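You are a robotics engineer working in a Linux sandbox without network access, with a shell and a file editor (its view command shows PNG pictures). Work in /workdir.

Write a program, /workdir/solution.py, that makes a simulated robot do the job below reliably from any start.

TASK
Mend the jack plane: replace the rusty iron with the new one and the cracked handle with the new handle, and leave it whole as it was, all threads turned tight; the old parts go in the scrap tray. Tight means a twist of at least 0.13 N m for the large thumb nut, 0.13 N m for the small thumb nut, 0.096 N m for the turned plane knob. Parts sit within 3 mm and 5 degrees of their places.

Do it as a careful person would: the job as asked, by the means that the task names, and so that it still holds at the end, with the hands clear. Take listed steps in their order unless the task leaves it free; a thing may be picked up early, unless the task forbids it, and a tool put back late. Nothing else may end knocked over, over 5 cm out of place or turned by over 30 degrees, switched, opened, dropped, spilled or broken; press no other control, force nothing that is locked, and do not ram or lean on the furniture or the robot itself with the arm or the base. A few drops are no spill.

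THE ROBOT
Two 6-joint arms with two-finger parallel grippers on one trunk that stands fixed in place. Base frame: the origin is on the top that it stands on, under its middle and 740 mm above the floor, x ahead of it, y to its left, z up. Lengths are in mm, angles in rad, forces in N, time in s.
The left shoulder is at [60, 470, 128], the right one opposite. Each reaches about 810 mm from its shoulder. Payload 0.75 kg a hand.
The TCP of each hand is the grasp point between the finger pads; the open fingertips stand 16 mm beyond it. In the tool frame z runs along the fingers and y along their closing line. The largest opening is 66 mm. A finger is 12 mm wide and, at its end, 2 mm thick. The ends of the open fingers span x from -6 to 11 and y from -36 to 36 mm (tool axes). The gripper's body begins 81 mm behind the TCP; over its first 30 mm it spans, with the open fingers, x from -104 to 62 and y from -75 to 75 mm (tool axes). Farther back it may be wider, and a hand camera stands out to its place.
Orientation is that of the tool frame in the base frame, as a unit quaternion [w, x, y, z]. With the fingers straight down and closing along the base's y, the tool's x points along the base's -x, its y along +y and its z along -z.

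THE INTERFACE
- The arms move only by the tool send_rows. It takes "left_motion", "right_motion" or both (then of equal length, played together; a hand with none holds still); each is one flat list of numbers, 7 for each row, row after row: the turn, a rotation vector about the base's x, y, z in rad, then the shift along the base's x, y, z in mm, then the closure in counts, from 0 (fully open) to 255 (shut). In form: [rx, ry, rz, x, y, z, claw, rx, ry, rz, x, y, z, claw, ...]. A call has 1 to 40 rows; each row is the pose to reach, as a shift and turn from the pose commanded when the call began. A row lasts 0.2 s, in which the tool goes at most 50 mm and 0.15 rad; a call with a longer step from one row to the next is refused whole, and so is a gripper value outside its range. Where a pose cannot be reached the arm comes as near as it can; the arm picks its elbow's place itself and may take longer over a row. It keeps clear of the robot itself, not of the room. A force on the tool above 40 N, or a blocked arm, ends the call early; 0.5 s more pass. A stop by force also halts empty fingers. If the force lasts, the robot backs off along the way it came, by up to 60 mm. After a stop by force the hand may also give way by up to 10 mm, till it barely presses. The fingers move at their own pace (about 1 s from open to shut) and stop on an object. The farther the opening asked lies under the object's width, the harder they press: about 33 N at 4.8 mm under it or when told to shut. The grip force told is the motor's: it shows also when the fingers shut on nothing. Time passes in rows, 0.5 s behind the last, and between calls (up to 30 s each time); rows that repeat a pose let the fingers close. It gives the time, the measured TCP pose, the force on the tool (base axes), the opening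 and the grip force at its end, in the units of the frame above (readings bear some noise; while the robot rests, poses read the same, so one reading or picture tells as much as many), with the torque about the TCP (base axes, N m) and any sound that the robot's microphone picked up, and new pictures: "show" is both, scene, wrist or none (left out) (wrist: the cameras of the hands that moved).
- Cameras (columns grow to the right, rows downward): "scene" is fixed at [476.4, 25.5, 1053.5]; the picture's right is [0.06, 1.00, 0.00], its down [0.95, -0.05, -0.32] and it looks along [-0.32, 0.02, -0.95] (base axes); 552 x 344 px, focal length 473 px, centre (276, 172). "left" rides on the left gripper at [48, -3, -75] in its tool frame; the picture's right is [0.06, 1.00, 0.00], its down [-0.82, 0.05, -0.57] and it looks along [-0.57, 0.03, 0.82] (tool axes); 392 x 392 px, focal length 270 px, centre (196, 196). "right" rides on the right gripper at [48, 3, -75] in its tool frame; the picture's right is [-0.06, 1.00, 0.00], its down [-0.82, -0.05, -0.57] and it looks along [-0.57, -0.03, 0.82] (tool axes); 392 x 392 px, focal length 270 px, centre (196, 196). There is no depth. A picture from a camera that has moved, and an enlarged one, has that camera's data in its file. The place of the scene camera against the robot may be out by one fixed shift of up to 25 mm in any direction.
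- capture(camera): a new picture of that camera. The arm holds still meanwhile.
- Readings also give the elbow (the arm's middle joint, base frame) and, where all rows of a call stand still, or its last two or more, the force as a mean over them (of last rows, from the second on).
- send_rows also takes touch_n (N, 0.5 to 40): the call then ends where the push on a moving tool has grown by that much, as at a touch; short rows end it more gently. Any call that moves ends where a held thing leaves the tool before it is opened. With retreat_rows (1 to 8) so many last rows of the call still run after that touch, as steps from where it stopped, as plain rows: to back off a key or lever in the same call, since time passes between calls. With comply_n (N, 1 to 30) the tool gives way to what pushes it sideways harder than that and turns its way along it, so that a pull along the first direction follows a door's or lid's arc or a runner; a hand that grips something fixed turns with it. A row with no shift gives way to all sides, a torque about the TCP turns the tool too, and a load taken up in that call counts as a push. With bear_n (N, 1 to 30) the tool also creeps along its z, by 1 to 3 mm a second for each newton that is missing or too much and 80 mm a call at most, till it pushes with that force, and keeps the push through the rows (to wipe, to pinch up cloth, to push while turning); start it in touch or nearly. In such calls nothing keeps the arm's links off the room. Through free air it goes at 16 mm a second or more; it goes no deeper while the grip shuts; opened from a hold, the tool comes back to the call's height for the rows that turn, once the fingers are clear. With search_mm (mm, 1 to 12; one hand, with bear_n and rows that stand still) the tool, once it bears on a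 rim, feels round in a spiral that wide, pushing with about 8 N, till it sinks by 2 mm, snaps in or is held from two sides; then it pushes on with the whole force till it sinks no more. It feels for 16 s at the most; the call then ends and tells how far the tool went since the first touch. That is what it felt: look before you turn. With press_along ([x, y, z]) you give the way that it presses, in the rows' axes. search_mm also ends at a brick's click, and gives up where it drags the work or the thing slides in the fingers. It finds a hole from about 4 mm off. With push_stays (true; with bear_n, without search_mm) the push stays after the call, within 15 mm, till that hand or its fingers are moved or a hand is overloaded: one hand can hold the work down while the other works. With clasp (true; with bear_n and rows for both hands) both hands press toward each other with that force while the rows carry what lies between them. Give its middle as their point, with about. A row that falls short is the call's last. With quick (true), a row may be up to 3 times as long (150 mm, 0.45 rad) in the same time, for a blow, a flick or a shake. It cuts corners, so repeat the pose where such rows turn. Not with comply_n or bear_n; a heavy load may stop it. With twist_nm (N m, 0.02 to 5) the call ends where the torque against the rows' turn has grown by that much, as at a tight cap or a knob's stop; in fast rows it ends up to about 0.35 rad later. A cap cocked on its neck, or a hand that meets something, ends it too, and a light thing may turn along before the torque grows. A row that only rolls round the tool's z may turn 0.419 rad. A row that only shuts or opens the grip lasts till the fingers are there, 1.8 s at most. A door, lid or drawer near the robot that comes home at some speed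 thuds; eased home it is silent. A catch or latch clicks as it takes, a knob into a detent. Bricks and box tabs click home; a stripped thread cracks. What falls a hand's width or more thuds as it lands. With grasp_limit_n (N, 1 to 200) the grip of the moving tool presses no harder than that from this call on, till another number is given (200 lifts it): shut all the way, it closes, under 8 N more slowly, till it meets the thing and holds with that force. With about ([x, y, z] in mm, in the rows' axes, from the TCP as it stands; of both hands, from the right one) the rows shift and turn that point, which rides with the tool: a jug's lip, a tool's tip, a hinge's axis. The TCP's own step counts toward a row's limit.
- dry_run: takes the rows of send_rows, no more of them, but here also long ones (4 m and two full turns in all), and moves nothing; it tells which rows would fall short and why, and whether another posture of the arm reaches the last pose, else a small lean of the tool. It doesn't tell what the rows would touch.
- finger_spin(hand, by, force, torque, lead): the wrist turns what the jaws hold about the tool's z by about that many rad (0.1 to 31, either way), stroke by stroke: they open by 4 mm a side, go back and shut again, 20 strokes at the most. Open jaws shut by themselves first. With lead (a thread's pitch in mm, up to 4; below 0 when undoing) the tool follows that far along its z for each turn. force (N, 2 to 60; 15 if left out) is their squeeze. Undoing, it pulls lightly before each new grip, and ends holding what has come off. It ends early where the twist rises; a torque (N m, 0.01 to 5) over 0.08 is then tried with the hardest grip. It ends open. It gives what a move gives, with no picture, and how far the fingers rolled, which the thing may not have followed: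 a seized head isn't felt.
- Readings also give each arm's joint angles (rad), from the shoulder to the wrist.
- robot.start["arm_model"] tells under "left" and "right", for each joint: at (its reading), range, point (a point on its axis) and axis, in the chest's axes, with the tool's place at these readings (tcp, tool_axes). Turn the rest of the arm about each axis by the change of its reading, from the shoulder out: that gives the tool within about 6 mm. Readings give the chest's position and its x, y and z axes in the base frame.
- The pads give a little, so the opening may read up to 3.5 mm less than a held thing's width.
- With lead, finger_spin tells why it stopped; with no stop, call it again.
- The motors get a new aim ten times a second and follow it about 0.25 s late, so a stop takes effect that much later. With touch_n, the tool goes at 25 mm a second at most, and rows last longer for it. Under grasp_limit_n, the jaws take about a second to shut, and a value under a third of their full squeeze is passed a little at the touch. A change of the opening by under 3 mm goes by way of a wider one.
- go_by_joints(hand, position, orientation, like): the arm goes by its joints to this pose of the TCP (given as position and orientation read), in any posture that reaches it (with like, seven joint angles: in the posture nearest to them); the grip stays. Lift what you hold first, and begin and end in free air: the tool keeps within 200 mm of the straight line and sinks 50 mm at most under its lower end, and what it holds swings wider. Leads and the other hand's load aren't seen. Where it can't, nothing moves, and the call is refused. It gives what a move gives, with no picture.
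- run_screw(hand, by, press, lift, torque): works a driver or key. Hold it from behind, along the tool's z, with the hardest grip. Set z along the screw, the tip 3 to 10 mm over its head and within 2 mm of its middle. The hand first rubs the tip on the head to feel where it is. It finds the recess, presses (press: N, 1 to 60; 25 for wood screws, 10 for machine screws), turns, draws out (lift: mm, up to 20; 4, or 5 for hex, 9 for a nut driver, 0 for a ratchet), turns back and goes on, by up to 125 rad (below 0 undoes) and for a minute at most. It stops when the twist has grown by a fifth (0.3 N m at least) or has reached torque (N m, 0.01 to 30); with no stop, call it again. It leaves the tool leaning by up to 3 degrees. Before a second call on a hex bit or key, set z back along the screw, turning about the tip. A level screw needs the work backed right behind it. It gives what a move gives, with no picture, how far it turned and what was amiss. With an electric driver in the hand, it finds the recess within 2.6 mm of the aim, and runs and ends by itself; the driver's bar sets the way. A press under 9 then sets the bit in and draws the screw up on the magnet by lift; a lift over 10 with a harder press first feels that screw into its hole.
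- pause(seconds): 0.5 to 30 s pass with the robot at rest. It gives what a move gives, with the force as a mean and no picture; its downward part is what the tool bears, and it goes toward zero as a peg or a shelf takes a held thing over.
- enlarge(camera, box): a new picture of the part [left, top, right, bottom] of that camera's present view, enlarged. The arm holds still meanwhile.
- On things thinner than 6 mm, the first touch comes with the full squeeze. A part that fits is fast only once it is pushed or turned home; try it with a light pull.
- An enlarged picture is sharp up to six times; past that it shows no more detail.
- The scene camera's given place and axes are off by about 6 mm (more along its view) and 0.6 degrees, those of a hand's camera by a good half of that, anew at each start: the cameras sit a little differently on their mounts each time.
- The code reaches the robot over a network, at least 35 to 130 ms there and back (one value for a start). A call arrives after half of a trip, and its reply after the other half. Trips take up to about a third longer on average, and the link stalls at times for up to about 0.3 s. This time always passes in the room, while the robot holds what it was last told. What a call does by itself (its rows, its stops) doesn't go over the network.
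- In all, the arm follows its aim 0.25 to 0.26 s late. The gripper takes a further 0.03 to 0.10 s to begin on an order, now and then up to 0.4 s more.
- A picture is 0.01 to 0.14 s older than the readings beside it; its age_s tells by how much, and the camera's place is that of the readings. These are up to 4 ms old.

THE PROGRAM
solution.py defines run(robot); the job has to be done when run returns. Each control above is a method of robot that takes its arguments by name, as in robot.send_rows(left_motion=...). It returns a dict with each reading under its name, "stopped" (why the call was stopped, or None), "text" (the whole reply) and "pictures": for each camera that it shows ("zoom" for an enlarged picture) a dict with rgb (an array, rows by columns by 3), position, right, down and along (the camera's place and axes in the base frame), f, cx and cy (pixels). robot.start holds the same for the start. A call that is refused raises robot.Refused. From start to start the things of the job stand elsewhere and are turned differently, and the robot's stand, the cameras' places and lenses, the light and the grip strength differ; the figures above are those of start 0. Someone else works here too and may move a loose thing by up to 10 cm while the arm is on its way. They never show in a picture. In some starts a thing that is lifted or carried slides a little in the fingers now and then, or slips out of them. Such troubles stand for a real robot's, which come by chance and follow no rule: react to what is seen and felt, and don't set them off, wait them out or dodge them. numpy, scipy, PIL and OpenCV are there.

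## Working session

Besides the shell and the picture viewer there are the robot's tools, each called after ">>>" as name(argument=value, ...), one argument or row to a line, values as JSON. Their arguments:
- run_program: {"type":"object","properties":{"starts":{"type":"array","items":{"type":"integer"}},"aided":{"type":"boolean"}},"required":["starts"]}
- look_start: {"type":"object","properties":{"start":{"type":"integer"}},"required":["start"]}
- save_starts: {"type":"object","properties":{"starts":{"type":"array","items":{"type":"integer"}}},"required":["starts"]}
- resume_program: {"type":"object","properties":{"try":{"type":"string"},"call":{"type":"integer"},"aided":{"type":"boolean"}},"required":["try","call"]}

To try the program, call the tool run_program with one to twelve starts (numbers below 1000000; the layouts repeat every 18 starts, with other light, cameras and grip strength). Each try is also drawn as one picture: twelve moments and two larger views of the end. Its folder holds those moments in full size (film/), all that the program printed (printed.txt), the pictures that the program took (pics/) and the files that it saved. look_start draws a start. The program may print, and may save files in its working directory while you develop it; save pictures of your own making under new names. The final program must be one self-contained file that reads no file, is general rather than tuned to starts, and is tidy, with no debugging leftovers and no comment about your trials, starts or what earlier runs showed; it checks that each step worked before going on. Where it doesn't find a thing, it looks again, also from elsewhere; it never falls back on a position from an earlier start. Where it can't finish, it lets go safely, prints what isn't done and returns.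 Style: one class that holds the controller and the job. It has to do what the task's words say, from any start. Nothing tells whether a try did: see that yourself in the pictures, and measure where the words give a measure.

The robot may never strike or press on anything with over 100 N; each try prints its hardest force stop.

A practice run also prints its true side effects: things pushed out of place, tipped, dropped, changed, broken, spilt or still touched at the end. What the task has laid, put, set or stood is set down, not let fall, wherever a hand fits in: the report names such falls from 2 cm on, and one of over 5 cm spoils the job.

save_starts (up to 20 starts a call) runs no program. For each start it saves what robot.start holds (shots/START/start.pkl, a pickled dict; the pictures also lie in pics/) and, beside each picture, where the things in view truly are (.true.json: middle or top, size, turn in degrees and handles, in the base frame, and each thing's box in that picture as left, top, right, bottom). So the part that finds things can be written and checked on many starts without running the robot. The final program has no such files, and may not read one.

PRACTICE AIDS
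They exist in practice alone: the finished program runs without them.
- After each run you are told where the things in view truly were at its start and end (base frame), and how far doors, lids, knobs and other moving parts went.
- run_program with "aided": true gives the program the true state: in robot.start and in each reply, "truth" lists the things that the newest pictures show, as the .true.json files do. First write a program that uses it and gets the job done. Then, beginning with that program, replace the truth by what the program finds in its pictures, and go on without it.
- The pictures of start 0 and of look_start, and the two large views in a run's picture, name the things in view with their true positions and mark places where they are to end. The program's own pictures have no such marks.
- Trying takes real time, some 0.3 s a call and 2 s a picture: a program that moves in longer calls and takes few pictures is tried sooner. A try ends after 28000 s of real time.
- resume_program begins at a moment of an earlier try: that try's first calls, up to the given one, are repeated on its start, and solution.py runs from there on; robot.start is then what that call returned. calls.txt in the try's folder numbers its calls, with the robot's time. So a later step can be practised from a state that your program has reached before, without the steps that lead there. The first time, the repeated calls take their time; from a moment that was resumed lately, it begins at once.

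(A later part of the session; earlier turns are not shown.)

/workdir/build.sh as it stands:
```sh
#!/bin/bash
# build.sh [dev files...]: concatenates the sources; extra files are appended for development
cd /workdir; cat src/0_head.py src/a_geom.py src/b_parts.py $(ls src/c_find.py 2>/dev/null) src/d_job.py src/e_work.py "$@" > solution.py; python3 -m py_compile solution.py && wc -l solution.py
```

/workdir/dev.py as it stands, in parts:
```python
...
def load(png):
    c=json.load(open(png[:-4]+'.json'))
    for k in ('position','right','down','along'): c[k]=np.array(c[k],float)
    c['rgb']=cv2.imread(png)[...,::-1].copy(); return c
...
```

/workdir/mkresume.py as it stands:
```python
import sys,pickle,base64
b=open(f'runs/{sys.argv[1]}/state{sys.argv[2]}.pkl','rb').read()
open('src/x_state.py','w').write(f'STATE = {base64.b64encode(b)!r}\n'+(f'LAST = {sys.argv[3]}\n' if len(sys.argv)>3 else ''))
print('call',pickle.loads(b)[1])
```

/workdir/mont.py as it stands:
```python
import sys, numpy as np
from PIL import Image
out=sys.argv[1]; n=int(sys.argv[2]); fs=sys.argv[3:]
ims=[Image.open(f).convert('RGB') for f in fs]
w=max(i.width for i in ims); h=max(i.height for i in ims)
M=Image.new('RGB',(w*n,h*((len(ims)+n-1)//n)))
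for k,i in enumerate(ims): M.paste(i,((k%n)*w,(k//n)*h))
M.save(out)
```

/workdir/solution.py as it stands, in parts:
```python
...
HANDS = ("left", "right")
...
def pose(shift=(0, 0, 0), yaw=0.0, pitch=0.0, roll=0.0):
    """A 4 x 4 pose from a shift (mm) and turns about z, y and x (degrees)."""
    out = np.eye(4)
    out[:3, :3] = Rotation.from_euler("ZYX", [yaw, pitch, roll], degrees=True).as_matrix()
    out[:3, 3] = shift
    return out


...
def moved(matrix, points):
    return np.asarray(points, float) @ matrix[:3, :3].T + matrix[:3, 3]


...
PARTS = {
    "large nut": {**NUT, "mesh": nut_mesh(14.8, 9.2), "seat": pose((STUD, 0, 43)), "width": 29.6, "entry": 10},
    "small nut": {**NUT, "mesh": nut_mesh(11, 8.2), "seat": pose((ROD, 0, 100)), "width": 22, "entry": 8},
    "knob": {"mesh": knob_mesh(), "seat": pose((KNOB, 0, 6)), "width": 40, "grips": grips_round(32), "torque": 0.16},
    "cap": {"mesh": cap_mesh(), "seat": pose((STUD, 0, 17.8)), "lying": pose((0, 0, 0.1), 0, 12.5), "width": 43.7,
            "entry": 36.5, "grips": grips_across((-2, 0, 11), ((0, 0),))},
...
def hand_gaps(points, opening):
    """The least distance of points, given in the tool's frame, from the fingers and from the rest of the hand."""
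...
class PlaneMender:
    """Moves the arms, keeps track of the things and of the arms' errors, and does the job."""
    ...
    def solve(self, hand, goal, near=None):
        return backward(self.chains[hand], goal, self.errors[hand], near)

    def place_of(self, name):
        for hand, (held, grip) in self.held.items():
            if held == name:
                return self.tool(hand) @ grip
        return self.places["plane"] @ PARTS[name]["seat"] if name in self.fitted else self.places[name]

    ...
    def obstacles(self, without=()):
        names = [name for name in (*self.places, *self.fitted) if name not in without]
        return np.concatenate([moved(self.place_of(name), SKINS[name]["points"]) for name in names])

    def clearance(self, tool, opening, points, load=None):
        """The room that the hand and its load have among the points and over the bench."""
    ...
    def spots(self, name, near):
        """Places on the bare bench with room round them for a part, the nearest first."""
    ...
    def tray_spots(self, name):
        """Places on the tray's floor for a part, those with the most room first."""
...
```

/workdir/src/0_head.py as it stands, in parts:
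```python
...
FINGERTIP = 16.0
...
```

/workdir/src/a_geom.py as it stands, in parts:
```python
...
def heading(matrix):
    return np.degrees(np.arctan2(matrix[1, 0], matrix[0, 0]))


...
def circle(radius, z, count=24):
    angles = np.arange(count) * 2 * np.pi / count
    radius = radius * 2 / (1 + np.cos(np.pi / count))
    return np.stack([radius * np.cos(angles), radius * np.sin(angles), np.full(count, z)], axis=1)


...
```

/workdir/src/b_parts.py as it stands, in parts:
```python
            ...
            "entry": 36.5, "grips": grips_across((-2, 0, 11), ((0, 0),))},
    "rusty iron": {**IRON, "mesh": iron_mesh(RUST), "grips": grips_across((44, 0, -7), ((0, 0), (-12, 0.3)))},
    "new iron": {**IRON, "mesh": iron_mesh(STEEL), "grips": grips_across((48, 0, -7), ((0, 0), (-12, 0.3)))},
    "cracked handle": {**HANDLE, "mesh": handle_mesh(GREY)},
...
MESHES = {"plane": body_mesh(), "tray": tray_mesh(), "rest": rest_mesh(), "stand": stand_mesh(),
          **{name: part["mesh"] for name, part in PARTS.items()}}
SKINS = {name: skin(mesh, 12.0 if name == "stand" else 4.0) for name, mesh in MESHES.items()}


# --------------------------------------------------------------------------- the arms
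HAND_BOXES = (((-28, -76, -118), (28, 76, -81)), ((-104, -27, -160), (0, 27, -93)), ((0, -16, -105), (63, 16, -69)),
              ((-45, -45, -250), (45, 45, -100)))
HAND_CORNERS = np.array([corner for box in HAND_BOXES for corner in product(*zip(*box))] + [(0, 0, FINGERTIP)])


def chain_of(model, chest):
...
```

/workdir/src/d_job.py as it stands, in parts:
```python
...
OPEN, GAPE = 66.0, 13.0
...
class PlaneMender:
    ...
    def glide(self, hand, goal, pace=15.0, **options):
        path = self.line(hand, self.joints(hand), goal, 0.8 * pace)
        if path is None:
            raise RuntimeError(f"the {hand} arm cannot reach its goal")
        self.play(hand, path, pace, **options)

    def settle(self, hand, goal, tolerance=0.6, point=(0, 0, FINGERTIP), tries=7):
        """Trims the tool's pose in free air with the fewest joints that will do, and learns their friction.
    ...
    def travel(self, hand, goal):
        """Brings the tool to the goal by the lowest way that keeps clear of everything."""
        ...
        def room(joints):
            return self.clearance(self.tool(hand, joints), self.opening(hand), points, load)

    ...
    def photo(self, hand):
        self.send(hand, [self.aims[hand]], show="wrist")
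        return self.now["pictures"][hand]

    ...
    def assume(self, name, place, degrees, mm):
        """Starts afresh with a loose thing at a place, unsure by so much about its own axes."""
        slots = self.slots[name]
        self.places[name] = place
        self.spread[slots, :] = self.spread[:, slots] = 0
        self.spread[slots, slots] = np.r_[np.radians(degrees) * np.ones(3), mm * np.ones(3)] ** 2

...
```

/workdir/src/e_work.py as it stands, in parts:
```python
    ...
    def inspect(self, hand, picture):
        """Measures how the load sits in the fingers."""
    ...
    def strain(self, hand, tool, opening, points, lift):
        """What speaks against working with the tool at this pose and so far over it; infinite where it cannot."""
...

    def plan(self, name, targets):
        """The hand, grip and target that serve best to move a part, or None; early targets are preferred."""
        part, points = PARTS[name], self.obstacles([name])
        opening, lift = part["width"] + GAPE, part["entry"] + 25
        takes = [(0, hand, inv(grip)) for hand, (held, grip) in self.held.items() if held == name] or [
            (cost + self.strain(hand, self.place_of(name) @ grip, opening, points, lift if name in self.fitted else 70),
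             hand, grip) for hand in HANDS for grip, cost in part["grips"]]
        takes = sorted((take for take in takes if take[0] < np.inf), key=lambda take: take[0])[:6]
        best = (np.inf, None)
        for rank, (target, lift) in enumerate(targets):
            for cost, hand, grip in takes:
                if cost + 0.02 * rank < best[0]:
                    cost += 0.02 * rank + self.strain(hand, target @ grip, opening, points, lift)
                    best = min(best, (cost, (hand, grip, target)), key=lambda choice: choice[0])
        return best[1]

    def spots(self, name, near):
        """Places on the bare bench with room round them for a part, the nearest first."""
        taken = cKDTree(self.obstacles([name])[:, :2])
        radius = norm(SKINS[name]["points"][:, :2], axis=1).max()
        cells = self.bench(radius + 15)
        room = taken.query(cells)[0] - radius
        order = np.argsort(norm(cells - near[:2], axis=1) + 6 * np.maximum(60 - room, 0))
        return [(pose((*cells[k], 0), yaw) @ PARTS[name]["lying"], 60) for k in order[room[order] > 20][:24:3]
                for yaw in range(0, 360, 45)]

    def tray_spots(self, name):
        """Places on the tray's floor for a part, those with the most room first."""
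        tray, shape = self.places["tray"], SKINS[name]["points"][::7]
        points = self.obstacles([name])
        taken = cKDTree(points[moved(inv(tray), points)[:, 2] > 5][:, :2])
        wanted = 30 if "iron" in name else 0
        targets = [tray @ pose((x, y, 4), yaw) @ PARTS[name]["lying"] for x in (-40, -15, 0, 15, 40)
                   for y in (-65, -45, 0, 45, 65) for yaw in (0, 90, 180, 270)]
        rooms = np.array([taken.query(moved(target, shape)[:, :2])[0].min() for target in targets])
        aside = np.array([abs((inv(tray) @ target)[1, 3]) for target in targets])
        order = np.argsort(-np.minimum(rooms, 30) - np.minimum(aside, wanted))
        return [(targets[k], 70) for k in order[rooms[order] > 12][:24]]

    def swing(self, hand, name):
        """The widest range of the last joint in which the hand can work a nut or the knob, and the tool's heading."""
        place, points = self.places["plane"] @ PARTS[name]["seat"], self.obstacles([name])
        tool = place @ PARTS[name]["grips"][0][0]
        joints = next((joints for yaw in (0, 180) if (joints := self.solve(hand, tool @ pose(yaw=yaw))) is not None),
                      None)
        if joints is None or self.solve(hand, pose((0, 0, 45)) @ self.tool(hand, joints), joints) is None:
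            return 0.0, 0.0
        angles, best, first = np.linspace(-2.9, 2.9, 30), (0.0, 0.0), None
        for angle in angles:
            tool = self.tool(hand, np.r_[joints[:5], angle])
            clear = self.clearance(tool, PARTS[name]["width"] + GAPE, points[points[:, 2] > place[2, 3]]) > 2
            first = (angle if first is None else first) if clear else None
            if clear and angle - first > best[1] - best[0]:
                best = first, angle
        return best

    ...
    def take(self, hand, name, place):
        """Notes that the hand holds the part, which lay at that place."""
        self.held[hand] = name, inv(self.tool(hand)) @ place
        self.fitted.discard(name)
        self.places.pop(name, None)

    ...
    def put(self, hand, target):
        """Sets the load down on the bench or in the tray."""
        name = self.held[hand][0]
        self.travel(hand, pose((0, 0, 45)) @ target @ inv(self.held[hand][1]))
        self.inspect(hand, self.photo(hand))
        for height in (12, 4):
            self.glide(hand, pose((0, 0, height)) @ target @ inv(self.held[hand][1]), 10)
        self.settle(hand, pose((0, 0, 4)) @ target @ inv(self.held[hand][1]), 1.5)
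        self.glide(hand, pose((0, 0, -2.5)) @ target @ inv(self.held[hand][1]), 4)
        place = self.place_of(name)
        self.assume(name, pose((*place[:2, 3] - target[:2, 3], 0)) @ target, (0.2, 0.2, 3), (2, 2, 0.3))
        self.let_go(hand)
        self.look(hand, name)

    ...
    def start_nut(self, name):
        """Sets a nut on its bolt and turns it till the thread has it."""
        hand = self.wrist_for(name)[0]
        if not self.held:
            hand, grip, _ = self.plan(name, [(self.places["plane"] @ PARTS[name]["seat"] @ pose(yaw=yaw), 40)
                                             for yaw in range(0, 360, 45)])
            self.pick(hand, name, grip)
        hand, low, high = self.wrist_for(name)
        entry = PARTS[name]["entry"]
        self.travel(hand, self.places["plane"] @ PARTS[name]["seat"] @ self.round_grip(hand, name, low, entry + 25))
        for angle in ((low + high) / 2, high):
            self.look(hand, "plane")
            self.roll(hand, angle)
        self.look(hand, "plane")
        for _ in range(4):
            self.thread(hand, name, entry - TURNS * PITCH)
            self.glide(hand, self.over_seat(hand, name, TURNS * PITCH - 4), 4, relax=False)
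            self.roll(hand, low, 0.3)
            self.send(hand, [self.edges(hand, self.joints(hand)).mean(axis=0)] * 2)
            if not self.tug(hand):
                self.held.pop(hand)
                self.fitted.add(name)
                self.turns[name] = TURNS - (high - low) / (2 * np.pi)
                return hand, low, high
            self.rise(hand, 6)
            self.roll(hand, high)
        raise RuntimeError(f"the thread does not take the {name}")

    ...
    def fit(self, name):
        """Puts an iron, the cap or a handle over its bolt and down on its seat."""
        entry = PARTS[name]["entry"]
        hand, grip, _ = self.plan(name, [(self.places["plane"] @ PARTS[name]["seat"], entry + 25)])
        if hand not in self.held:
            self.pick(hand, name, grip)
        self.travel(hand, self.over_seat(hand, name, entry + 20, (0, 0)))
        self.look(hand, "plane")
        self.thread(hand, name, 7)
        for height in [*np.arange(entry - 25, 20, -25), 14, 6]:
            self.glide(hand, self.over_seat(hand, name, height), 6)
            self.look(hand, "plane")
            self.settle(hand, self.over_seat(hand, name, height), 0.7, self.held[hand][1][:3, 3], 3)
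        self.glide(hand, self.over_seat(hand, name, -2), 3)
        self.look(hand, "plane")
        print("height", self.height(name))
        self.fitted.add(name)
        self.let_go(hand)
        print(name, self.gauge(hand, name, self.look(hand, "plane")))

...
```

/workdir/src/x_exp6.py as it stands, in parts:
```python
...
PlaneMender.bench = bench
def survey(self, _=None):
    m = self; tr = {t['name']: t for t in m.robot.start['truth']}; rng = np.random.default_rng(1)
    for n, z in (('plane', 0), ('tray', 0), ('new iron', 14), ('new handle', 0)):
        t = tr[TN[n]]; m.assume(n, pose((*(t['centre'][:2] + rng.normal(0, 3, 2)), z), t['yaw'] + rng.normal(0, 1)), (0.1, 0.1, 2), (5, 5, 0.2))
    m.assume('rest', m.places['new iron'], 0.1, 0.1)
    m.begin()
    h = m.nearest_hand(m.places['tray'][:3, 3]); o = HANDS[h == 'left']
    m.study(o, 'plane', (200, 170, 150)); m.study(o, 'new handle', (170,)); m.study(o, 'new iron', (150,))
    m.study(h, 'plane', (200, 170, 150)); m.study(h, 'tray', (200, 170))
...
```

```bash
cd /workdir && cat > pl.sh <<'E'
#!/bin/bash
# pl.sh RUN FROMSTEP [grep -v pattern]: compact log
awk -v s="==== $2 " 'index($0,s)==1{f=1} f' runs/$1/printed.txt | grep -v '^ *\.\?$' | sed -E 's/ +/ /g; s/\[ /[/g; s/ \]/]/g; s/ sd .*//; s/(left|right) //; s/\.0\b//g' | grep -vE "${3:-XXXX}" | cut -c1-${4:-190}
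E
chmod +x pl.sh; ./pl.sh 018_start2 0 'settle|glide' | head -40; ./pl.sh 018_start2 2;  ./pl.sh 018_start10 3 | tail -8; ./pl.sh 018_start14 4 | tail -8
```

```text
==== 0 survey None call 0 t 0 real 17:16:51
[1-2 t5] anchor [298.3 473.16 305.52] F [0, -0.4, -1.2]
[9-10 t16] anchor [298.58 -473.38 303.86] F [1.9, 0.6, 0.8]
[17-18 t28] travel at [162. 80. 216.] miss [0.08 0.12 0.27] [1.81 -0.83 0.49] F [-1.3, 2.2, -1.1] w 65.5
 fit o000 confirm plane share 0.92 step [-1.72 0.81 -4.14] [-7.93 1.96 -4.41]
[19-20 t34] travel at [122. 49. 186.] miss [0.01 0.08 0.15] [-0.02 -1.06 -0.14] F [0.3, -1.5, 0.7] w 65.5
 fit o001 confirm plane share 0.86 step [-0.4 0.07 0.02] [-0.98 -1.75 -1.6]
[21-22 t39] travel at [126. 10. 166.] miss [-0.17 -0.11 -0.03] [1.23 -0.24 0.46] F [-0.1, 1.3, -0.3] w 65.5
 fit o002 confirm plane share 0.79 step [0.05 -0.02 0.04] [-0.09 0.36 0.78]
[24-25 t44] travel at [-3. 125. 186.] miss [0.32 -0.05 -0.16] [-0.45 -2.49 -0.59] F [0.8, -0.8, 0.2] w 65.5
 fit o003 confirm new handle share 0.98 step [-0.05 0.41 -0.92] [0.25 -5.07 -1.09]
[27-28 t49] travel at [242. 287. 166.] miss [0.11 -0.02 -0.02] [-0.08 1.34 -1.4] F [1, -1.4, 1.1] w 65.5
 fit o004 confirm new iron share 0.99 step [-0.21 0.08 0.07] [-4.08 1.61 3.21]
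[30-31 t57] travel at [300. 470. 296.] miss [-0.02 0.09 -0.03] [2.11 0.54 1.39] F [-0.9, 0.6, -2.2] w 65.5
[30-32 t62] travel at [161. -20. 216.] miss [0.16 0.09 -0.18] [-0.24 0.38 -1.04] F [-0.9, -3.5, -2.9] w 66.2
 fit o005 confirm plane share 0.92 step [-2.12 2.8 -1.89] [-16.01 -14.11 -4.32]
[33-34 t69] travel at [123. 9. 186.] miss [0.06 0.1 -0.13] [0.47 -1.2 -0.14] F [0.3, -1.6, 0.3] w 66.2
 fit o006 confirm plane share 0.86 step [0.22 0.23 0.11] [-0.02 0.07 -0.46]
[35-36 t74] travel at [128. 49. 166.] miss [0.27 -0.03 0.] [-1.19 0.16 1.03] F [0.9, 2.9, -0.2] w 66.2
 fit o007 confirm plane share 0.87 step [-0.38 0.21 -0.07] [0.88 0.11 0.2]
[38-39 t80] travel at [131. -184. 216.] miss [0.17 -0.07 0.14] [-0.95 0.21 -0.45] F [0.4, 0.7, -0.4] w 66.2
 fit o008 confirm tray share 0.89 step [0.04 0.22 -0.72] [-0.42 -3.56 -2.05]
[40-41 t86] travel at [117. -226. 186.] miss [-0.02 0.14 -0.] [0.12 0.79 -1.19] F [-0.1, 2.5, 0.3] w 66.2
 fit o009 confirm tray share 0.80 step [-0.05 -0.21 -0.07] [-0.15 -0.67 0.65]
==== 1 unscrew large nut call 42 t 86.6 real 17:18:10
[42-42 t87] wrist_for large nut ('left', np.float64(-2.9), np.float64(2.9))
[43-44 t93] travel at [300. -470. 296.] miss [0.03 -0.14 0.1] [0.68 -0.98 0.87] F [-0.7, 0, -2.1] w 66.2
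[43-45 t101] travel at [166. 16. 132.] miss [-0.11 -0.07 -0.17] [2.18 -2.68 0.44] F [-0.4, 1.3, -1.2] w 42.5
 fit o010 confirm plane share 0.93 step [0.03 0.17 0.18] [-1.43 0.06 0.63]
[45-46 t102] look plane jack plan [161, 28, 54] 111 0 | large thu [167, 13, 50] 111 0
 fit o011 confirm plane share 0.93 step [-0.02 -0.01 0.1] [-0.14 -0.89 0.12]
[47-48 t105] look plane jack plan [161, 28, 54] 111 0 | large thu [167, 13, 50] 111 0
 fit o012 confirm plane share 0.93 step [-0.06 0. -0.01] [0.09 -0.51 0.32]
[49-50 t108] look plane jack plan [161, 28, 54] 111 0 | large thu [167, 13, 50] 111 0
[50-51 t110] close large nut w 28.8 G 30.1
[51-52 t114] roll True j5 2.894 lag 0.006 Tz -0.01 F [-1, -0.4, 0] turns 0.00
[53-54 t120] roll True j5 -2.892 lag -0.008 Tz 0 F [-0.5, 0.5, 0.2] turns 0.92
 fit o013 confirm plane share 0.93 step [-0.01 0.02 -0.03] [-0.18 0.1 0.17]
[54-55 t120] look plane jack plan [161, 28, 54] 111 0 | large thu [167, 13, 51] 81 0
[56-57 t123] close large nut w 28.5 G 30
==== 2 set_aside large nut call 94 t 202.3 real 17:20:42
[94-95 t211] travel at [263. 60. 64.] miss [-0.16 -0.13 -0.22] [-0.48 -0.14 0.92] F [0.1, -2.2, -1.8] w 28.5
 fit o021 inspect share 0.95 step [-0.02 0.06 0.01] [-0.25 -0.01 0.55]
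[96-97 t214] glide at [264. 60. 30.] miss [-0.01 -0. -0.1] [0.03 -0. -0.43] F [0.4, -2.7, 0.1] w 28.5
[97-98 t216] glide at [264. 60. 22.] miss [-0.12 -0.04 -0.19] [-0.14 -0.44 1.19] F [2.6, -3.2, 2] w 28.5
[98-98 t216] settle at [264. 60. 22.] miss [-0.12 -0.04 -0.19] [-0.14 -0.44 1.19] F [2.6, -3.2, 2] w 28.5
[98-99 t218] glide at [264. 60. 15.] miss [0.21 0.13 -0.31] [-0.54 0.09 -5.4] F [-0.1, 1.4, 10.1] w 28.5
[100-101 t221] glide at [264. 60. 66.] miss [-0.63 -0.18 -0.12] [-0.35 -1.97 2.12] F [-0.6, -0.1, -0.9] w 42.1
 fit o022 confirm large nut share 0.97 step [-0.06 -0.05 -0.17] [0.72 -1.14 -0.29]
[101-102 t222] look large nut jack plan [161, 31, 54] 111 0 | large thu [264, 55, 7] 150 0
==== 3 set_aside cap call 102 t 222.2 real 17:21:05
[103-104 t226] travel at [167. 17. 115.] miss [-0.06 0.03 0.17] [-0.39 0.72 0.14] F [0.3, -2.4, -1] w 56.2
 fit o023 confirm plane share 0.91 step [-0.24 -0.23 -0.01] [-0. -1.04 -0.42]
[104-105 t227] look plane jack plan [161, 31, 54] 111 0 | lever cap [169, 10, 26] 111 0
[105-106 t229] glide at [168. 16. 80.] miss [0.13 -0.02 -0.03] [-0.83 2.09 -0.25] F [0, -2.1, 0.9] w 56.2
[106-107 t231] settle at [168. 16. 80.] miss [-0.48 -0.27 -0.07] [0.04 -0.27 -0.04] F [0.8, -0.6, -0.2] w 56.2
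 fit o024 confirm plane share 0.93 step [-0.03 -0.07 0.05] [-0.01 -0.82 0.09]
[107-108 t231] look plane jack plan [161, 31, 54] 111 0 | lever cap [169, 10, 26] 111 0
[108-109 t234] glide at [168. 16. 45.] miss [-0.01 0.05 -0.22] [-0.16 0.34 -1.71] F [1, -1.2, 0] w 56.2
 fit o025 confirm plane share 0.84 step [0.03 -0.08 0.02] [-0.04 -1.07 0.65]
[109-110 t235] look plane jack plan [161, 31, 54] 111 0 | lever cap [169, 10, 26] 111 0
[110-111 t236] settle at [169. 16. 45.] miss [-0.12 0.23 0.03] [0.34 0.3 -0.09] F [-0.5, 1, -0.7] w 56.2
[111-112 t238] close cap w 43.9 G 30.1
[112-112 t238] take cap [2.31 0.07 27.14]
[112-113 t241] glide at [169. 16. 102.] miss [-0.61 0. 0.] [0.5 -2.44 4.25] F [-0.1, 1.2, -2.3] w 43.9
 fit o026 inspect share 0.85 step [0.25 -0.31 0.25] [-0.1 0.22 0.31]
[114-115 t250] travel at [241. 165. 72.] miss [-0.3 -0.18 0.09] [-1.19 0.62 2.96] F [1, -1.9, -2.8] w 43.9
 fit o027 inspect share 0.86 step [-0.54 0.94 -0.07] [-0.44 -0.16 -0.7]
[116-117 t253] glide at [241. 165. 39.] miss [-0.23 0.26 0.1] [-1.7 2.1 0.16] F [-0.1, -2.2, -1.2] w 43.9
[117-118 t254] glide at [241. 165. 31.] miss [-0.07 0.07 -0.22] [-2.21 0.02 -1.] F [0.7, 1, -1.8] w 43.9
[118-119 t256] settle at [241. 165. 31.] miss [-0.22 -0.61 0.2] [0.17 -0.35 0.13] F [-0.5, 1.4, -2.5] w 43.9
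[119-120 t258] glide at [241. 165. 25.] miss [0.18 0.31 0.48] [-1.31 1.5 -3.93] F [-0.2, 0.3, 9.3] w 43.9
[121-122 t261] glide at [252. 163. 73.] miss [-0.06 -0.21 0.07] [-0.68 -1.24 0.53] F [-0.8, 2.3, -0.8] w 56.8
 fit o028 confirm cap share 0.95 step [-0.15 -0.26 -0.7] [-0.27 -1.19 0.72]
[122-123 t262] look cap jack plan [161, 31, 54] 111 0 | lever cap [236, 161, 9] -1 12
==== 4 scrap rusty iron call 123 t 262 real 17:21:43
Traceback (most recent call last):
 File "solution.py", line 1210, in run
 try: exp(m, robot)
 ~~~^^^^^^^^^^
 File "solution.py", line 1247, in exp
 getattr(m, step)(name)
 ~~~~~~~~~~~~~~~~^^^^^^
 File "solution.py", line 1126, in scrap
 raise RuntimeError(f"there is no way to bring the {name} to the tray")
RuntimeError: there is no way to bring the rusty iron to the tray
 try: exp(m, robot)
 ~~~^^^^^^^^^^
 File "solution.py", line 1247, in exp
 getattr(m, step)(name)
 ~~~~~~~~~~~~~~~~^^^^^^
 File "solution.py", line 1119, in set_aside
 raise RuntimeError(f"there is no place for the {name}")
RuntimeError: there is no place for the cap
```

```bash
cd /workdir && cat > off.py <<'E'
exec(open('/workdir/solution.py').read().split('# ---- development only')[0])
import pickle, time, glob, dev
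np.set_printoptions(suppress=True, linewidth=200, precision=2)
def state(run, k):
    k, n, d, g = pickle.load(open(f'/workdir/runs/{run}/state{k}.pkl', 'rb'))
    m = PlaneMender.__new__(PlaneMender); m.__dict__.update(d)
    m.now = [r for r in pickle.load(open(f'/workdir/runs/{run}/log.pkl', 'rb')) if r[0] <= n and 'time' in r[3] and 'left_position' in r[3]][-1][3]
    return m
E
cat > t_a.py <<'E'
from off import *
def bench(self, margin):
    return np.array([(x, y) for x in range(-20 + int(margin), 325 - int(margin), 15) for y in range(-330, 330, 15)], float)
PlaneMender.bench = bench
m=state('018_start2',4); name='rusty iron'; pts=m.obstacles([name])
for h in HANDS:
  for g,c in PARTS[name]['grips']:
    T=m.place_of(name)@g; P=moved(inv(T),pts)
    print(h,m.solve(h,T), hand_gaps(P,60.4), [round(m.clearance(w,60.4,pts),1) for w in (T@pose((0,0,-35)),T@pose((0,0,-70)),pose((0,0,65))@T)])
print(len(m.tray_spots(name)))
m=state('018_start10',3); name='cap'; s=m.spots(name,m.place_of(name)[:3,3]); print([t[:2,3] for t,_ in s[::8]]); pts=m.obstacles([name])
for h in HANDS:
  for g,c in PARTS[name]['grips']:
    T=m.place_of(name)@g; P=moved(inv(T),pts)
    print(h,m.solve(h,T), hand_gaps(P,56.7))
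E
python3 t_a.py
```

```text
left None (np.float64(5.476945613007683), np.float64(28.14927542973159)) [np.float64(27.3), np.float64(29.8), np.float64(42.0)]
left [ 1.36  0.52  1.51 -0.01  1.3   0.08] (np.float64(5.699999999999999), np.float64(15.793631760601894)) [np.float64(27.6), np.float64(37.6), np.float64(38.9)]
left None (np.float64(3.473503999999945), np.float64(34.37447470707145)) [np.float64(23.9), np.float64(27.3), np.float64(43.5)]
left [1.35 0.68 1.29 0.01 1.58 0.07] (np.float64(5.676299237778181), np.float64(18.46710792011443)) [np.float64(25.4), np.float64(27.6), np.float64(36.7)]
right [ 1.36  0.62  1.34  0.08  1.04 -0.62] (np.float64(5.476945613007683), np.float64(28.14927542973159)) [np.float64(27.3), np.float64(29.8), np.float64(42.0)]
right [1.36 0.62 1.33 0.08 1.04 2.52] (np.float64(5.699999999999999), np.float64(15.793631760601894)) [np.float64(27.6), np.float64(37.6), np.float64(38.9)]
right [ 1.31  0.53  1.55  0.3   0.78 -0.83] (np.float64(3.473503999999945), np.float64(34.37447470707145)) [np.float64(23.9), np.float64(27.3), np.float64(43.5)]
right [1.31 0.53 1.54 0.3  0.78 2.31] (np.float64(5.676299237778181), np.float64(18.46710792011443)) [np.float64(25.4), np.float64(27.6), np.float64(36.7)]
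20
[]
left [1.29 0.34 1.73 0.09 1.05 2.77] (np.float64(4.576919343998873), np.float64(24.54388017677333))
left [ 1.29  0.33  1.74  0.09  1.04 -0.37] (np.float64(6.03222479999997), np.float64(37.058901468333))
right [ 1.36  0.75  1.02  0.    1.4  -0.15] (np.float64(4.576919343998873), np.float64(24.54388017677333))
right [1.36 0.76 1.01 0.01 1.4  2.99] (np.float64(6.03222479999997), np.float64(37.058901468333))
```

```bash
cd /workdir && python3 - <<'E'
p='/workdir/src/e_work.py'; s=open(p).read()
old=s[s.index('    def plan(self'):s.index('    def swing(self')]
new='''    def plan(self, name, targets):
        """The hand, grip and target that serve best to move a part, or None; early targets are preferred."""
        part, points = PARTS[name], self.obstacles([name])
        opening, lift = part["width"] + GAPE, part["entry"] + 25
        takes = [(0, hand, inv(grip)) for hand, (held, grip) in self.held.items() if held == name] or [
            (cost + self.strain(hand, self.place_of(name) @ grip, opening, points, lift if name in self.fitted else 70),
             hand, grip) for hand in HANDS for grip, cost in part["grips"]]
        takes = sorted((take for take in takes if take[0] < np.inf), key=lambda take: take[0])[:6]
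        best = (np.inf, None)
        for rank, (target, lift) in enumerate(targets):
            for cost, hand, grip in takes:
                if cost + 0.03 * rank + 0.2 < best[0]:
                    tool = target @ grip if lift > 70 else landing(name, target, grip)
                    cost += 0.03 * rank + self.strain(hand, tool, opening, points, lift)
                    best = min(best, (cost, (hand, grip, target)), key=lambda choice: choice[0])
        return best[1]

    def rooms(self, name, targets, floor):
        """The room, seen from above, that a part would have at each of the targets."""
        points = self.obstacles([name])
        taken = cKDTree(points[points[:, 2] > floor][:, :2])
        return taken.query([moved(target, FOOTPRINTS[name])[:, :2] for target in targets])[0].min(axis=1)

    def spots(self, name, near):
        """Places on the bare bench with room round them for a part, the nearest first."""
        cells = [(x, y, 0) for x, y in product(range(-60, 400, 18), range(-400, 400, 24))
                 if norm((x, y) - near[:2]) < 280]
        targets = [pose(cell, yaw) @ PARTS[name]["lying"] for cell in cells if self.on_mat(circle(25, 0, 8) + cell)
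                   for yaw in range(0, 360, 45)]
        targets = [target for target in targets if self.on_mat(moved(target, 1.4 * FOOTPRINTS[name]))]
        if not targets:
            return []
        rooms = self.rooms(name, targets, 1)
        order = np.argsort([norm(target[:2, 3] - near[:2]) for target in targets] + 4 * np.maximum(45 - rooms, 0))
        order = order[rooms[order] > 14]
        return [(targets[k], 60) for k in np.r_[order[:24], order[24:400:7]]]

    def tray_spots(self, name):
        """Places on the tray's floor for a part; an iron goes to one side, to leave room."""
        tray = self.places["tray"]
        layout = list(product((-40, -15, 0, 15, 40), (-60, -45, 0, 45, 60), (0, 90, 180, 270)))
        targets = [tray @ pose((x, y, 4), yaw) @ PARTS[name]["lying"] for x, y, yaw in layout]
        rooms = self.rooms(name, targets, tray[2, 3] + 5.5)
        order = np.argsort(-np.minimum(rooms, 22) - ("iron" in name) * np.array([abs(y) > 0 for _, y, _ in layout]) * 9)
        return [(targets[k], 70) for k in order[rooms[order] > 12]]

'''
s=s.replace(old,new)
old=s[s.index('        name = self.held[hand][0]\n        self.travel(hand, pose((0, 0, 45))'):s.index('        place = self.place_of(name)\n        self.assume(name')]
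new='''        name = self.held[hand][0]
        self.travel(hand, pose((0, 0, 45)) @ landing(name, target, inv(self.held[hand][1])))
        self.inspect(hand, self.photo(hand))
        tool = landing(name, target, inv(self.held[hand][1]))
        self.glide(hand, pose((0, 0, 6)) @ tool, 10)
        self.settle(hand, pose((0, 0, 6)) @ tool, 1.5)
        self.glide(hand, pose((0, 0, -2)) @ tool, 4)
'''
s=s.replace(old,new)
s=s.replace('''[(self.places["plane"] @ PARTS[name]["seat"], entry + 25)]''','''[(self.places["plane"] @ PARTS[name]["seat"], entry + 35)]''')
s=s.replace('''pose(yaw=yaw), 40)''','''pose(yaw=yaw), 71)''')
open(p,'w').write(s)
p='/workdir/src/b_parts.py'; s=open(p).read()
s=s.replace('''for name, mesh in MESHES.items()}
''','''for name, mesh in MESHES.items()}
FOOTPRINTS = {name: SKINS[name]["points"][::len(SKINS[name]["points"]) // 60] for name in PARTS}


def landing(name, target, grip):
    """The tool's pose for setting a part down at the target, raised where the fingertips would touch first."""
    tips = moved(target @ grip, [(x, y, FINGERTIP) for x in (-2, 8) for y in (-30, 30)])[:, 2].min()
    return pose((0, 0, max(moved(target, MESHES[name]["a"])[:, 2].min() + 2 - tips, 0))) @ target @ grip
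''')
s=s.replace('(44, 0, -7)','(44, 0, -6)').replace('(48, 0, -7)','(48, 0, -6)')
open(p,'w').write(s)
p='/workdir/src/x_exp6.py'; s=open(p).read()
old=s[s.index('def bench'):s.index('def survey')]
s=s.replace(old,'''PlaneMender.on_mat = lambda self, p: bool(((p[:, 0] > -30) & (p[:, 0] < 320)).all())
''')
open(p,'w').write(s)
E
./build.sh; cat > t_a.py <<'E'
from off import *
PlaneMender.on_mat = lambda self, p: bool(((p[:, 0] > -30) & (p[:, 0] < 320)).all())
for run,k,name in (('018_start2',4,'rusty iron'),('018_start14',4,'rusty iron'),('018_start10',3,'cap'),('018_start10',3,'cracked handle'),('018_start2',3,'cracked handle')):
    m=state(run,k); t=time.time()
    T=m.spots(name,m.place_of(name)[:3,3]) if name=='cap' else m.tray_spots(name); t1=time.time()
    r=m.plan(name,T); print(len(T), r and (r[0],r[1][:3,3],r[2][:3,3],heading(r[2])), t1-t, time.time()-t1)
E
python3 t_a.py;  python3 mkresume.py 018_start2 4; ./build.sh src/x_dbg.py src/x_state.py src/x_exp6.py
```

```text
1176 solution.py
20 ('right', array([44.,  0., 10.]), array([ 115.15, -226.94,    5.99]), np.float64(90.07160038938027)) 0.023609161376953125 1.321758508682251
call 123
1261 solution.pyTraceback (most recent call last):
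  File "/workdir/t_a.py", line 4, in <module>
    m=state(run,k); t=time.time()
  File "/workdir/off.py", line 5, in state
    k, n, d, g = pickle.load(open(f'/workdir/runs/{run}/state{k}.pkl', 'rb'))
                             ~~~~^^^^^^^^^^^^^^^^^^^^^^^^^^^^^^^^^^^^^^^^^^^
FileNotFoundError: [Errno 2] No such file or directory: '/workdir/runs/018_start14/state4.pkl'
```

```bash
cd /workdir && ./pl.sh 018_start14 3 | tail -14; ls runs/018_start14/state*
```

```text
 File "solution.py", line 952, in put
 self.travel(hand, pose((0, 0, 45)) @ target @ inv(self.held[hand][1]))
 ~~~~~~~~~~~^^^^^^^^^^^^^^^^^^^^^^^^^^^^^^^^^^^^^^^^^^^^^^^^^^^^^^^^^^^
 File "solution.py", line 1196, in g
 r = f(self, *a, **k)
 File "solution.py", line 705, in travel
 self.play(hand, up + up[-1:] + across + down, 30 if load else 40)
 ~~~~~~~~~^^^^^^^^^^^^^^^^^^^^^^^^^^^^^^^^^^^^^^^^^^^^^^^^^^^^^^^^
 File "solution.py", line 601, in play
 self.send(hand, aims[1:], **options)
 ~~~~~~~~~^^^^^^^^^^^^^^^^^^^^^^^^^^^
 File "solution.py", line 586, in send
 raise RuntimeError(f"the {hand} arm {self.now['stopped']}")
RuntimeError: the arm stopped in row 40 (left hand): the held thing left the tool; the commanded pose is now the measured one
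runs/018_start14/state0.pkl
runs/018_start14/state1.pkl
runs/018_start14/state2.pkl
runs/018_start14/state3.pkl
```

>>> resume_program(
  try="018_start2",
  call=123,
  aided=true,
)

```text
start 2: the program crashed; ended at 260 s after 0 calls; force stops 0; side effects: none; picture: runs/019_start2/film.png
truly, at the start (base frame, mm): jack plane middle [161.0, 28.0, 54.0], turned 111.0 degrees; new iron middle [262.0, 318.0, 14.0], turned 107.0 degrees; lever cap middle [170.0, 7.0, 26.0], turned 111.0 degrees; new handle middle [33.0, 146.0, 47.0], turned -96.0 degrees; turned plane knob middle [205.0, -84.0, 32.0], turned 111.0 degrees; large thumb nut middle [167.0, 13.0, 50.0], turned 111.0 degrees; small thumb nut middle [125.0, 119.0, 107.0], turned 111.0 degrees; rusty iron middle [167.0, 13.0, 16.0], turned 111.0 degrees; cracked handle middle [125.0, 119.0, 53.0], turned 111.0 degrees; scrap top [160.0, -230.0, 4.0], turned 90.0 degrees; iron rest middle [233.0, 309.0, 6.0], turned 107.0 degrees; scrap tray middle [160.0, -230.0, 14.0], turned 90.0 degrees
truly, at the end (base frame, mm): jack plane middle [161.0, 29.0, 54.0], turned 111.0 degrees; new iron middle [262.0, 318.0, 14.0], turned 107.0 degrees; lever cap middle [233.0, 162.0, 9.0], turned -1.0 degrees; new handle middle [33.0, 146.0, 47.0], turned -96.0 degrees; turned plane knob middle [205.0, -83.0, 32.0], turned 111.0 degrees; large thumb nut middle [262.0, 55.0, 7.0], turned 148.0 degrees; small thumb nut middle [125.0, 120.0, 107.0], turned 111.0 degrees; rusty iron middle [167.0, 13.0, 16.0], turned 111.0 degrees; cracked handle middle [125.0, 120.0, 53.0], turned 111.0 degrees; scrap top [160.0, -230.0, 4.0], turned 90.0 degrees; iron rest middle [233.0, 309.0, 6.0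], turned 107.0 degrees; scrap tray middle [160.0, -230.0, 14.0], turned 90.0 degrees
Traceback (most recent call last):
  File "solution.py", line 1223, in run
    m = PlaneMender(Spy(robot))
  File "solution.py", line 537, in __init__
    @ camera_pose(robot.start["pictures"][hand]) for hand in HANDS}
                  ~~~~~~~~~~~~~~~~~~~~~~~^^^^^^
KeyError: 'right'
```

```bash
cd /workdir && ./pl.sh 018_start14 3 | head -22 | tail -14; tail -5 runs/018_start14/calls.txt | cut -c1-200; python3 - <<'E'
import pickle
L=pickle.load(open('runs/018_start14/log.pkl','rb'))
print(L[-1][3]['text'])
E
sed -i 's/^    m = PlaneMender(Spy(robot))$/    if "STATE" in globals(): m = PlaneMender.__new__(PlaneMender); m.robot = Spy(robot); m.now = robot.start\n    else: m = PlaneMender(Spy(robot))/' src/x_dbg.py;  ./build.sh src/x_dbg.py src/x_state.py src/x_exp6.py
```

```text
[120-121 t254] glide at [110. 14. 45.] miss [-0.04 0.01 -0.05] [-0.27 0.19 -0.04] F [0.7, 0.6, 0.3] w 56.9
 fit o028 confirm plane share 0.85 step [0.01 -0.15 -0.05] [0.17 0.13 0.67]
[121-122 t255] look plane jack plan [110, 35, 54] 99 0 | lever cap [114, 12, 26] 99 0
[122-122 t255] settle at [110. 14. 45.] miss [0.11 0.05 -0.09] [-0.39 0.29 0.39] F [-0.1, -0.5, 0.5] w 56.9
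[122-123 t257] close cap w 43.6 G 33.1
[123-123 t257] take cap [2.42 -0.62 26.67]
[123-124 t260] glide at [111. 14. 101.] miss [-0.39 -0.15 0.06] [0.29 -0.63 3.98] F [0.2, -2.8, -1.1] w 43.6
 fit o029 inspect share 0.94 step [-0.11 0. -0.01] [-0.15 -0.61 0.13]
 [126] send_rows {} STOP stopped in row 40 (hand): the held thing left the tool; the commanded pose is now the measured one | time: 270.1 / left joints allow a turn about the tool's z of: [0
Traceback (most recent call last):
 File "solution.py", line 1210, in run
 try: exp(m, robot)
 ~~~^^^^^^^^^^
 File "solution.py", line 1247, in exp
122 255.1 s send_rows
123 256.7 s send_rows
124 259.7 s send_rows
125 260.4 s send_rows
126 270.1 s send_rows
time: 270.1
left_position: [263.2, 240.0, 71.2]
left_orientation: [-0.022, 0.997, 0.0, -0.073]
left_contact_force: [-0.9, -0.1, -1.1]
left_torque: [-0.1, -0.11, 0.04]
left_gripper_width: 0.0
left_grasp_force: 26.2
left_joint angles: [0.799, 0.056, 0.0, 2.059, 0.08, 1.161, -2.379]
left_elbow: [112.9, 413.2, 423.0]
right_position: [304.0, -461.8, 300.7]
right_orientation: [0.021, 0.011, 1.0, 0.019]
right_contact_force: [0.0, -0.5, 0.4]
right_torque: [0.0, -0.01, 0.01]
right_gripper_width: 65.8
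right_grasp_force: 0.0
right_joint angles: [0.005, -0.38, 0.0, 1.71, 0.037, 1.768, 0.033]
right_elbow: [2.7, -470.0, 427.7]
left joints allow a turn about the tool's z of: [0.524, -5.411]
chest position: [0.1, -0.0, 127.9]
chest axes: [[1.0, 0.0, 0.0], [0.0, 1.0, 0.0], [0.0, 0.0, 1.0]]
heard: thud
stopped in row 40 (left hand): the held thing left the tool; the commanded pose is now the measured one
1262 solution.py
```

>>> resume_program(
  try="018_start2",
  call=123,
  aided=true,
)

```text
start 2: the program ran to its end; ended at 294 s after 14 calls; force stops 0; side effects: pl scrap was pushed out of place; pl body is still touched; picture: runs/020_start2/film.png
truly, at the start (base frame, mm): jack plane middle [161.0, 28.0, 54.0], turned 111.0 degrees; new iron middle [262.0, 318.0, 14.0], turned 107.0 degrees; lever cap middle [170.0, 7.0, 26.0], turned 111.0 degrees; new handle middle [33.0, 146.0, 47.0], turned -96.0 degrees; turned plane knob middle [205.0, -84.0, 32.0], turned 111.0 degrees; large thumb nut middle [167.0, 13.0, 50.0], turned 111.0 degrees; small thumb nut middle [125.0, 119.0, 107.0], turned 111.0 degrees; rusty iron middle [167.0, 13.0, 16.0], turned 111.0 degrees; cracked handle middle [125.0, 119.0, 53.0], turned 111.0 degrees; scrap top [160.0, -230.0, 4.0], turned 90.0 degrees; iron rest middle [233.0, 309.0, 6.0], turned 107.0 degrees; scrap tray middle [160.0, -230.0, 14.0], turned 90.0 degrees
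truly, at the end (base frame, mm): jack plane middle [122.0, -156.0, 55.0], turned 95.0 degrees; new iron middle [262.0, 318.0, 14.0], turned 107.0 degrees; lever cap middle [233.0, 162.0, 9.0], turned -1.0 degrees; new handle middle [33.0, 146.0, 47.0], turned -96.0 degrees; turned plane knob middle [133.0, -276.0, 32.0], turned 95.0 degrees; large thumb nut middle [262.0, 55.0, 7.0], turned 148.0 degrees; small thumb nut middle [114.0, -59.0, 107.0], turned 95.0 degrees; rusty iron middle [123.0, -174.0, 16.0], turned 95.0 degrees; cracked handle middle [113.0, -59.0, 54.0], turned 95.0 degrees; scrap top [122.0, -405.0, 4.0], turned 95.0 degrees; scrap tray middle [122.0, -405.0, 14.0], turned 95.0 degrees; plane leaflet middle [-196.0, -7.0, 133.0], turned 90.0 degrees; iron rest middle [233.0, 309.0, 6.0], turned 107.0 degrees
                                                                                                                                                                                                                                                                                                                                                                                                                                                                                                                                                                                                                                                                                                                                                                                                                                                                                                                                                                                                                                                                                                                                                                                                                                                                                                                                                                                                                                                                                                                                                                                                                   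                                                                                                                                                                                                                                                                                                                                                                                                                                                                                                                                                                                                                                                                                                                                                                                                                                                                                                                                                                               .
```

```bash
cd /workdir && ./pl.sh 020_start2 4 | head -24; python3 mont.py /tmp/m.png 3 runs/020_start2/o00[1-5].jpg
```

```text
==== 4 scrap rusty iron call 123 t 259.6 real 17:29:50
[124-125 t269] travel at [300. 470. 296.] miss [-0.01 0.01 0.07] [0.07 -1.21 0.23] F [-0.6, 0.4, -1.4] w 56.7
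[124-126 t275] travel at [159. 42. 103.] miss [-0. 0.01 0.16] [-1.57 1.76 -1.28] F [0.4, 1.6, 1.5] w 60.2
 fit o000 confirm plane share 0.96 step [0.3 -0.25 -0.26] [-0.9 2.33 0.76]
[126-127 t276] look plane jack plan [161, 29, 54] 111 0 | rusty iro [167, 13, 16] 111 12
[127-128 t278] glide at [156. 48. 69.] miss [0.01 0.16 -0.07] [-0.58 0.41 -3.26] F [-1.3, -3.7, -1.3] w 60.2
[128-128 t278] settle at [156. 48. 69.] miss [0.01 0.16 -0.07] [-0.58 0.41 -3.26] F [-1.3, -3.7, -1.3] w 60.2
 fit o001 confirm plane share 0.95 step [-0. -0.09 0.05] [0.33 -0.22 -0.24]
[128-129 t279] look plane jack plan [161, 29, 54] 111 0 | rusty iro [167, 13, 16] 111 12
[129-130 t281] glide at [153. 55. 34.] miss [0. 0.08 -0.07] [0.37 0.05 -2.36] F [0.3, -1.7, 0.3] w 60.2
 fit o002 confirm plane share 0.93 step [-0.02 0.08 0.02] [0.41 -0.36 -0.35]
[130-131 t282] look plane jack plan [161, 29, 54] 111 0 | rusty iro [167, 13, 16] 111 12
[131-133 t285] settle at [153. 56. 34.] miss [0. 0.15 -0.06] [0.12 -0.08 1.4] F [0.1, 1.8, 0.4] w 60.2
[133-134 t287] close rusty iron w 48.7 G 30.6
[134-134 t287] take rusty iron [43.49 -0.19 8.84]
[134-135 t290] glide at [153. 56. 94.] miss [4.48 -0.58 -0.07] [0.24 6.92 39.08] F [0.7, 5.8, -16.1] w 48.7
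 fit o003 inspect share 0.70 step [0.46 -2.87 1.11] [-0.03 -0.74 -1.63]
 fit o004 inspect share 0.89 step [-0.08 -10.68 0.09] [-0.86 0.02 -7.09]
 [137] send_rows {} STOP stopped in row 12 (hand): the arm was blocked; the commanded pose is now the measured one | time: 293.5 / right joints allow a turn about the tool's z of: [3.142, -2
Traceback (most recent call last):
 File "solution.py", line 1225, in run
 try: exp(m, robot)
 ~~~^^^^^^^^^^
 File "solution.py", line 1261, in exp
```

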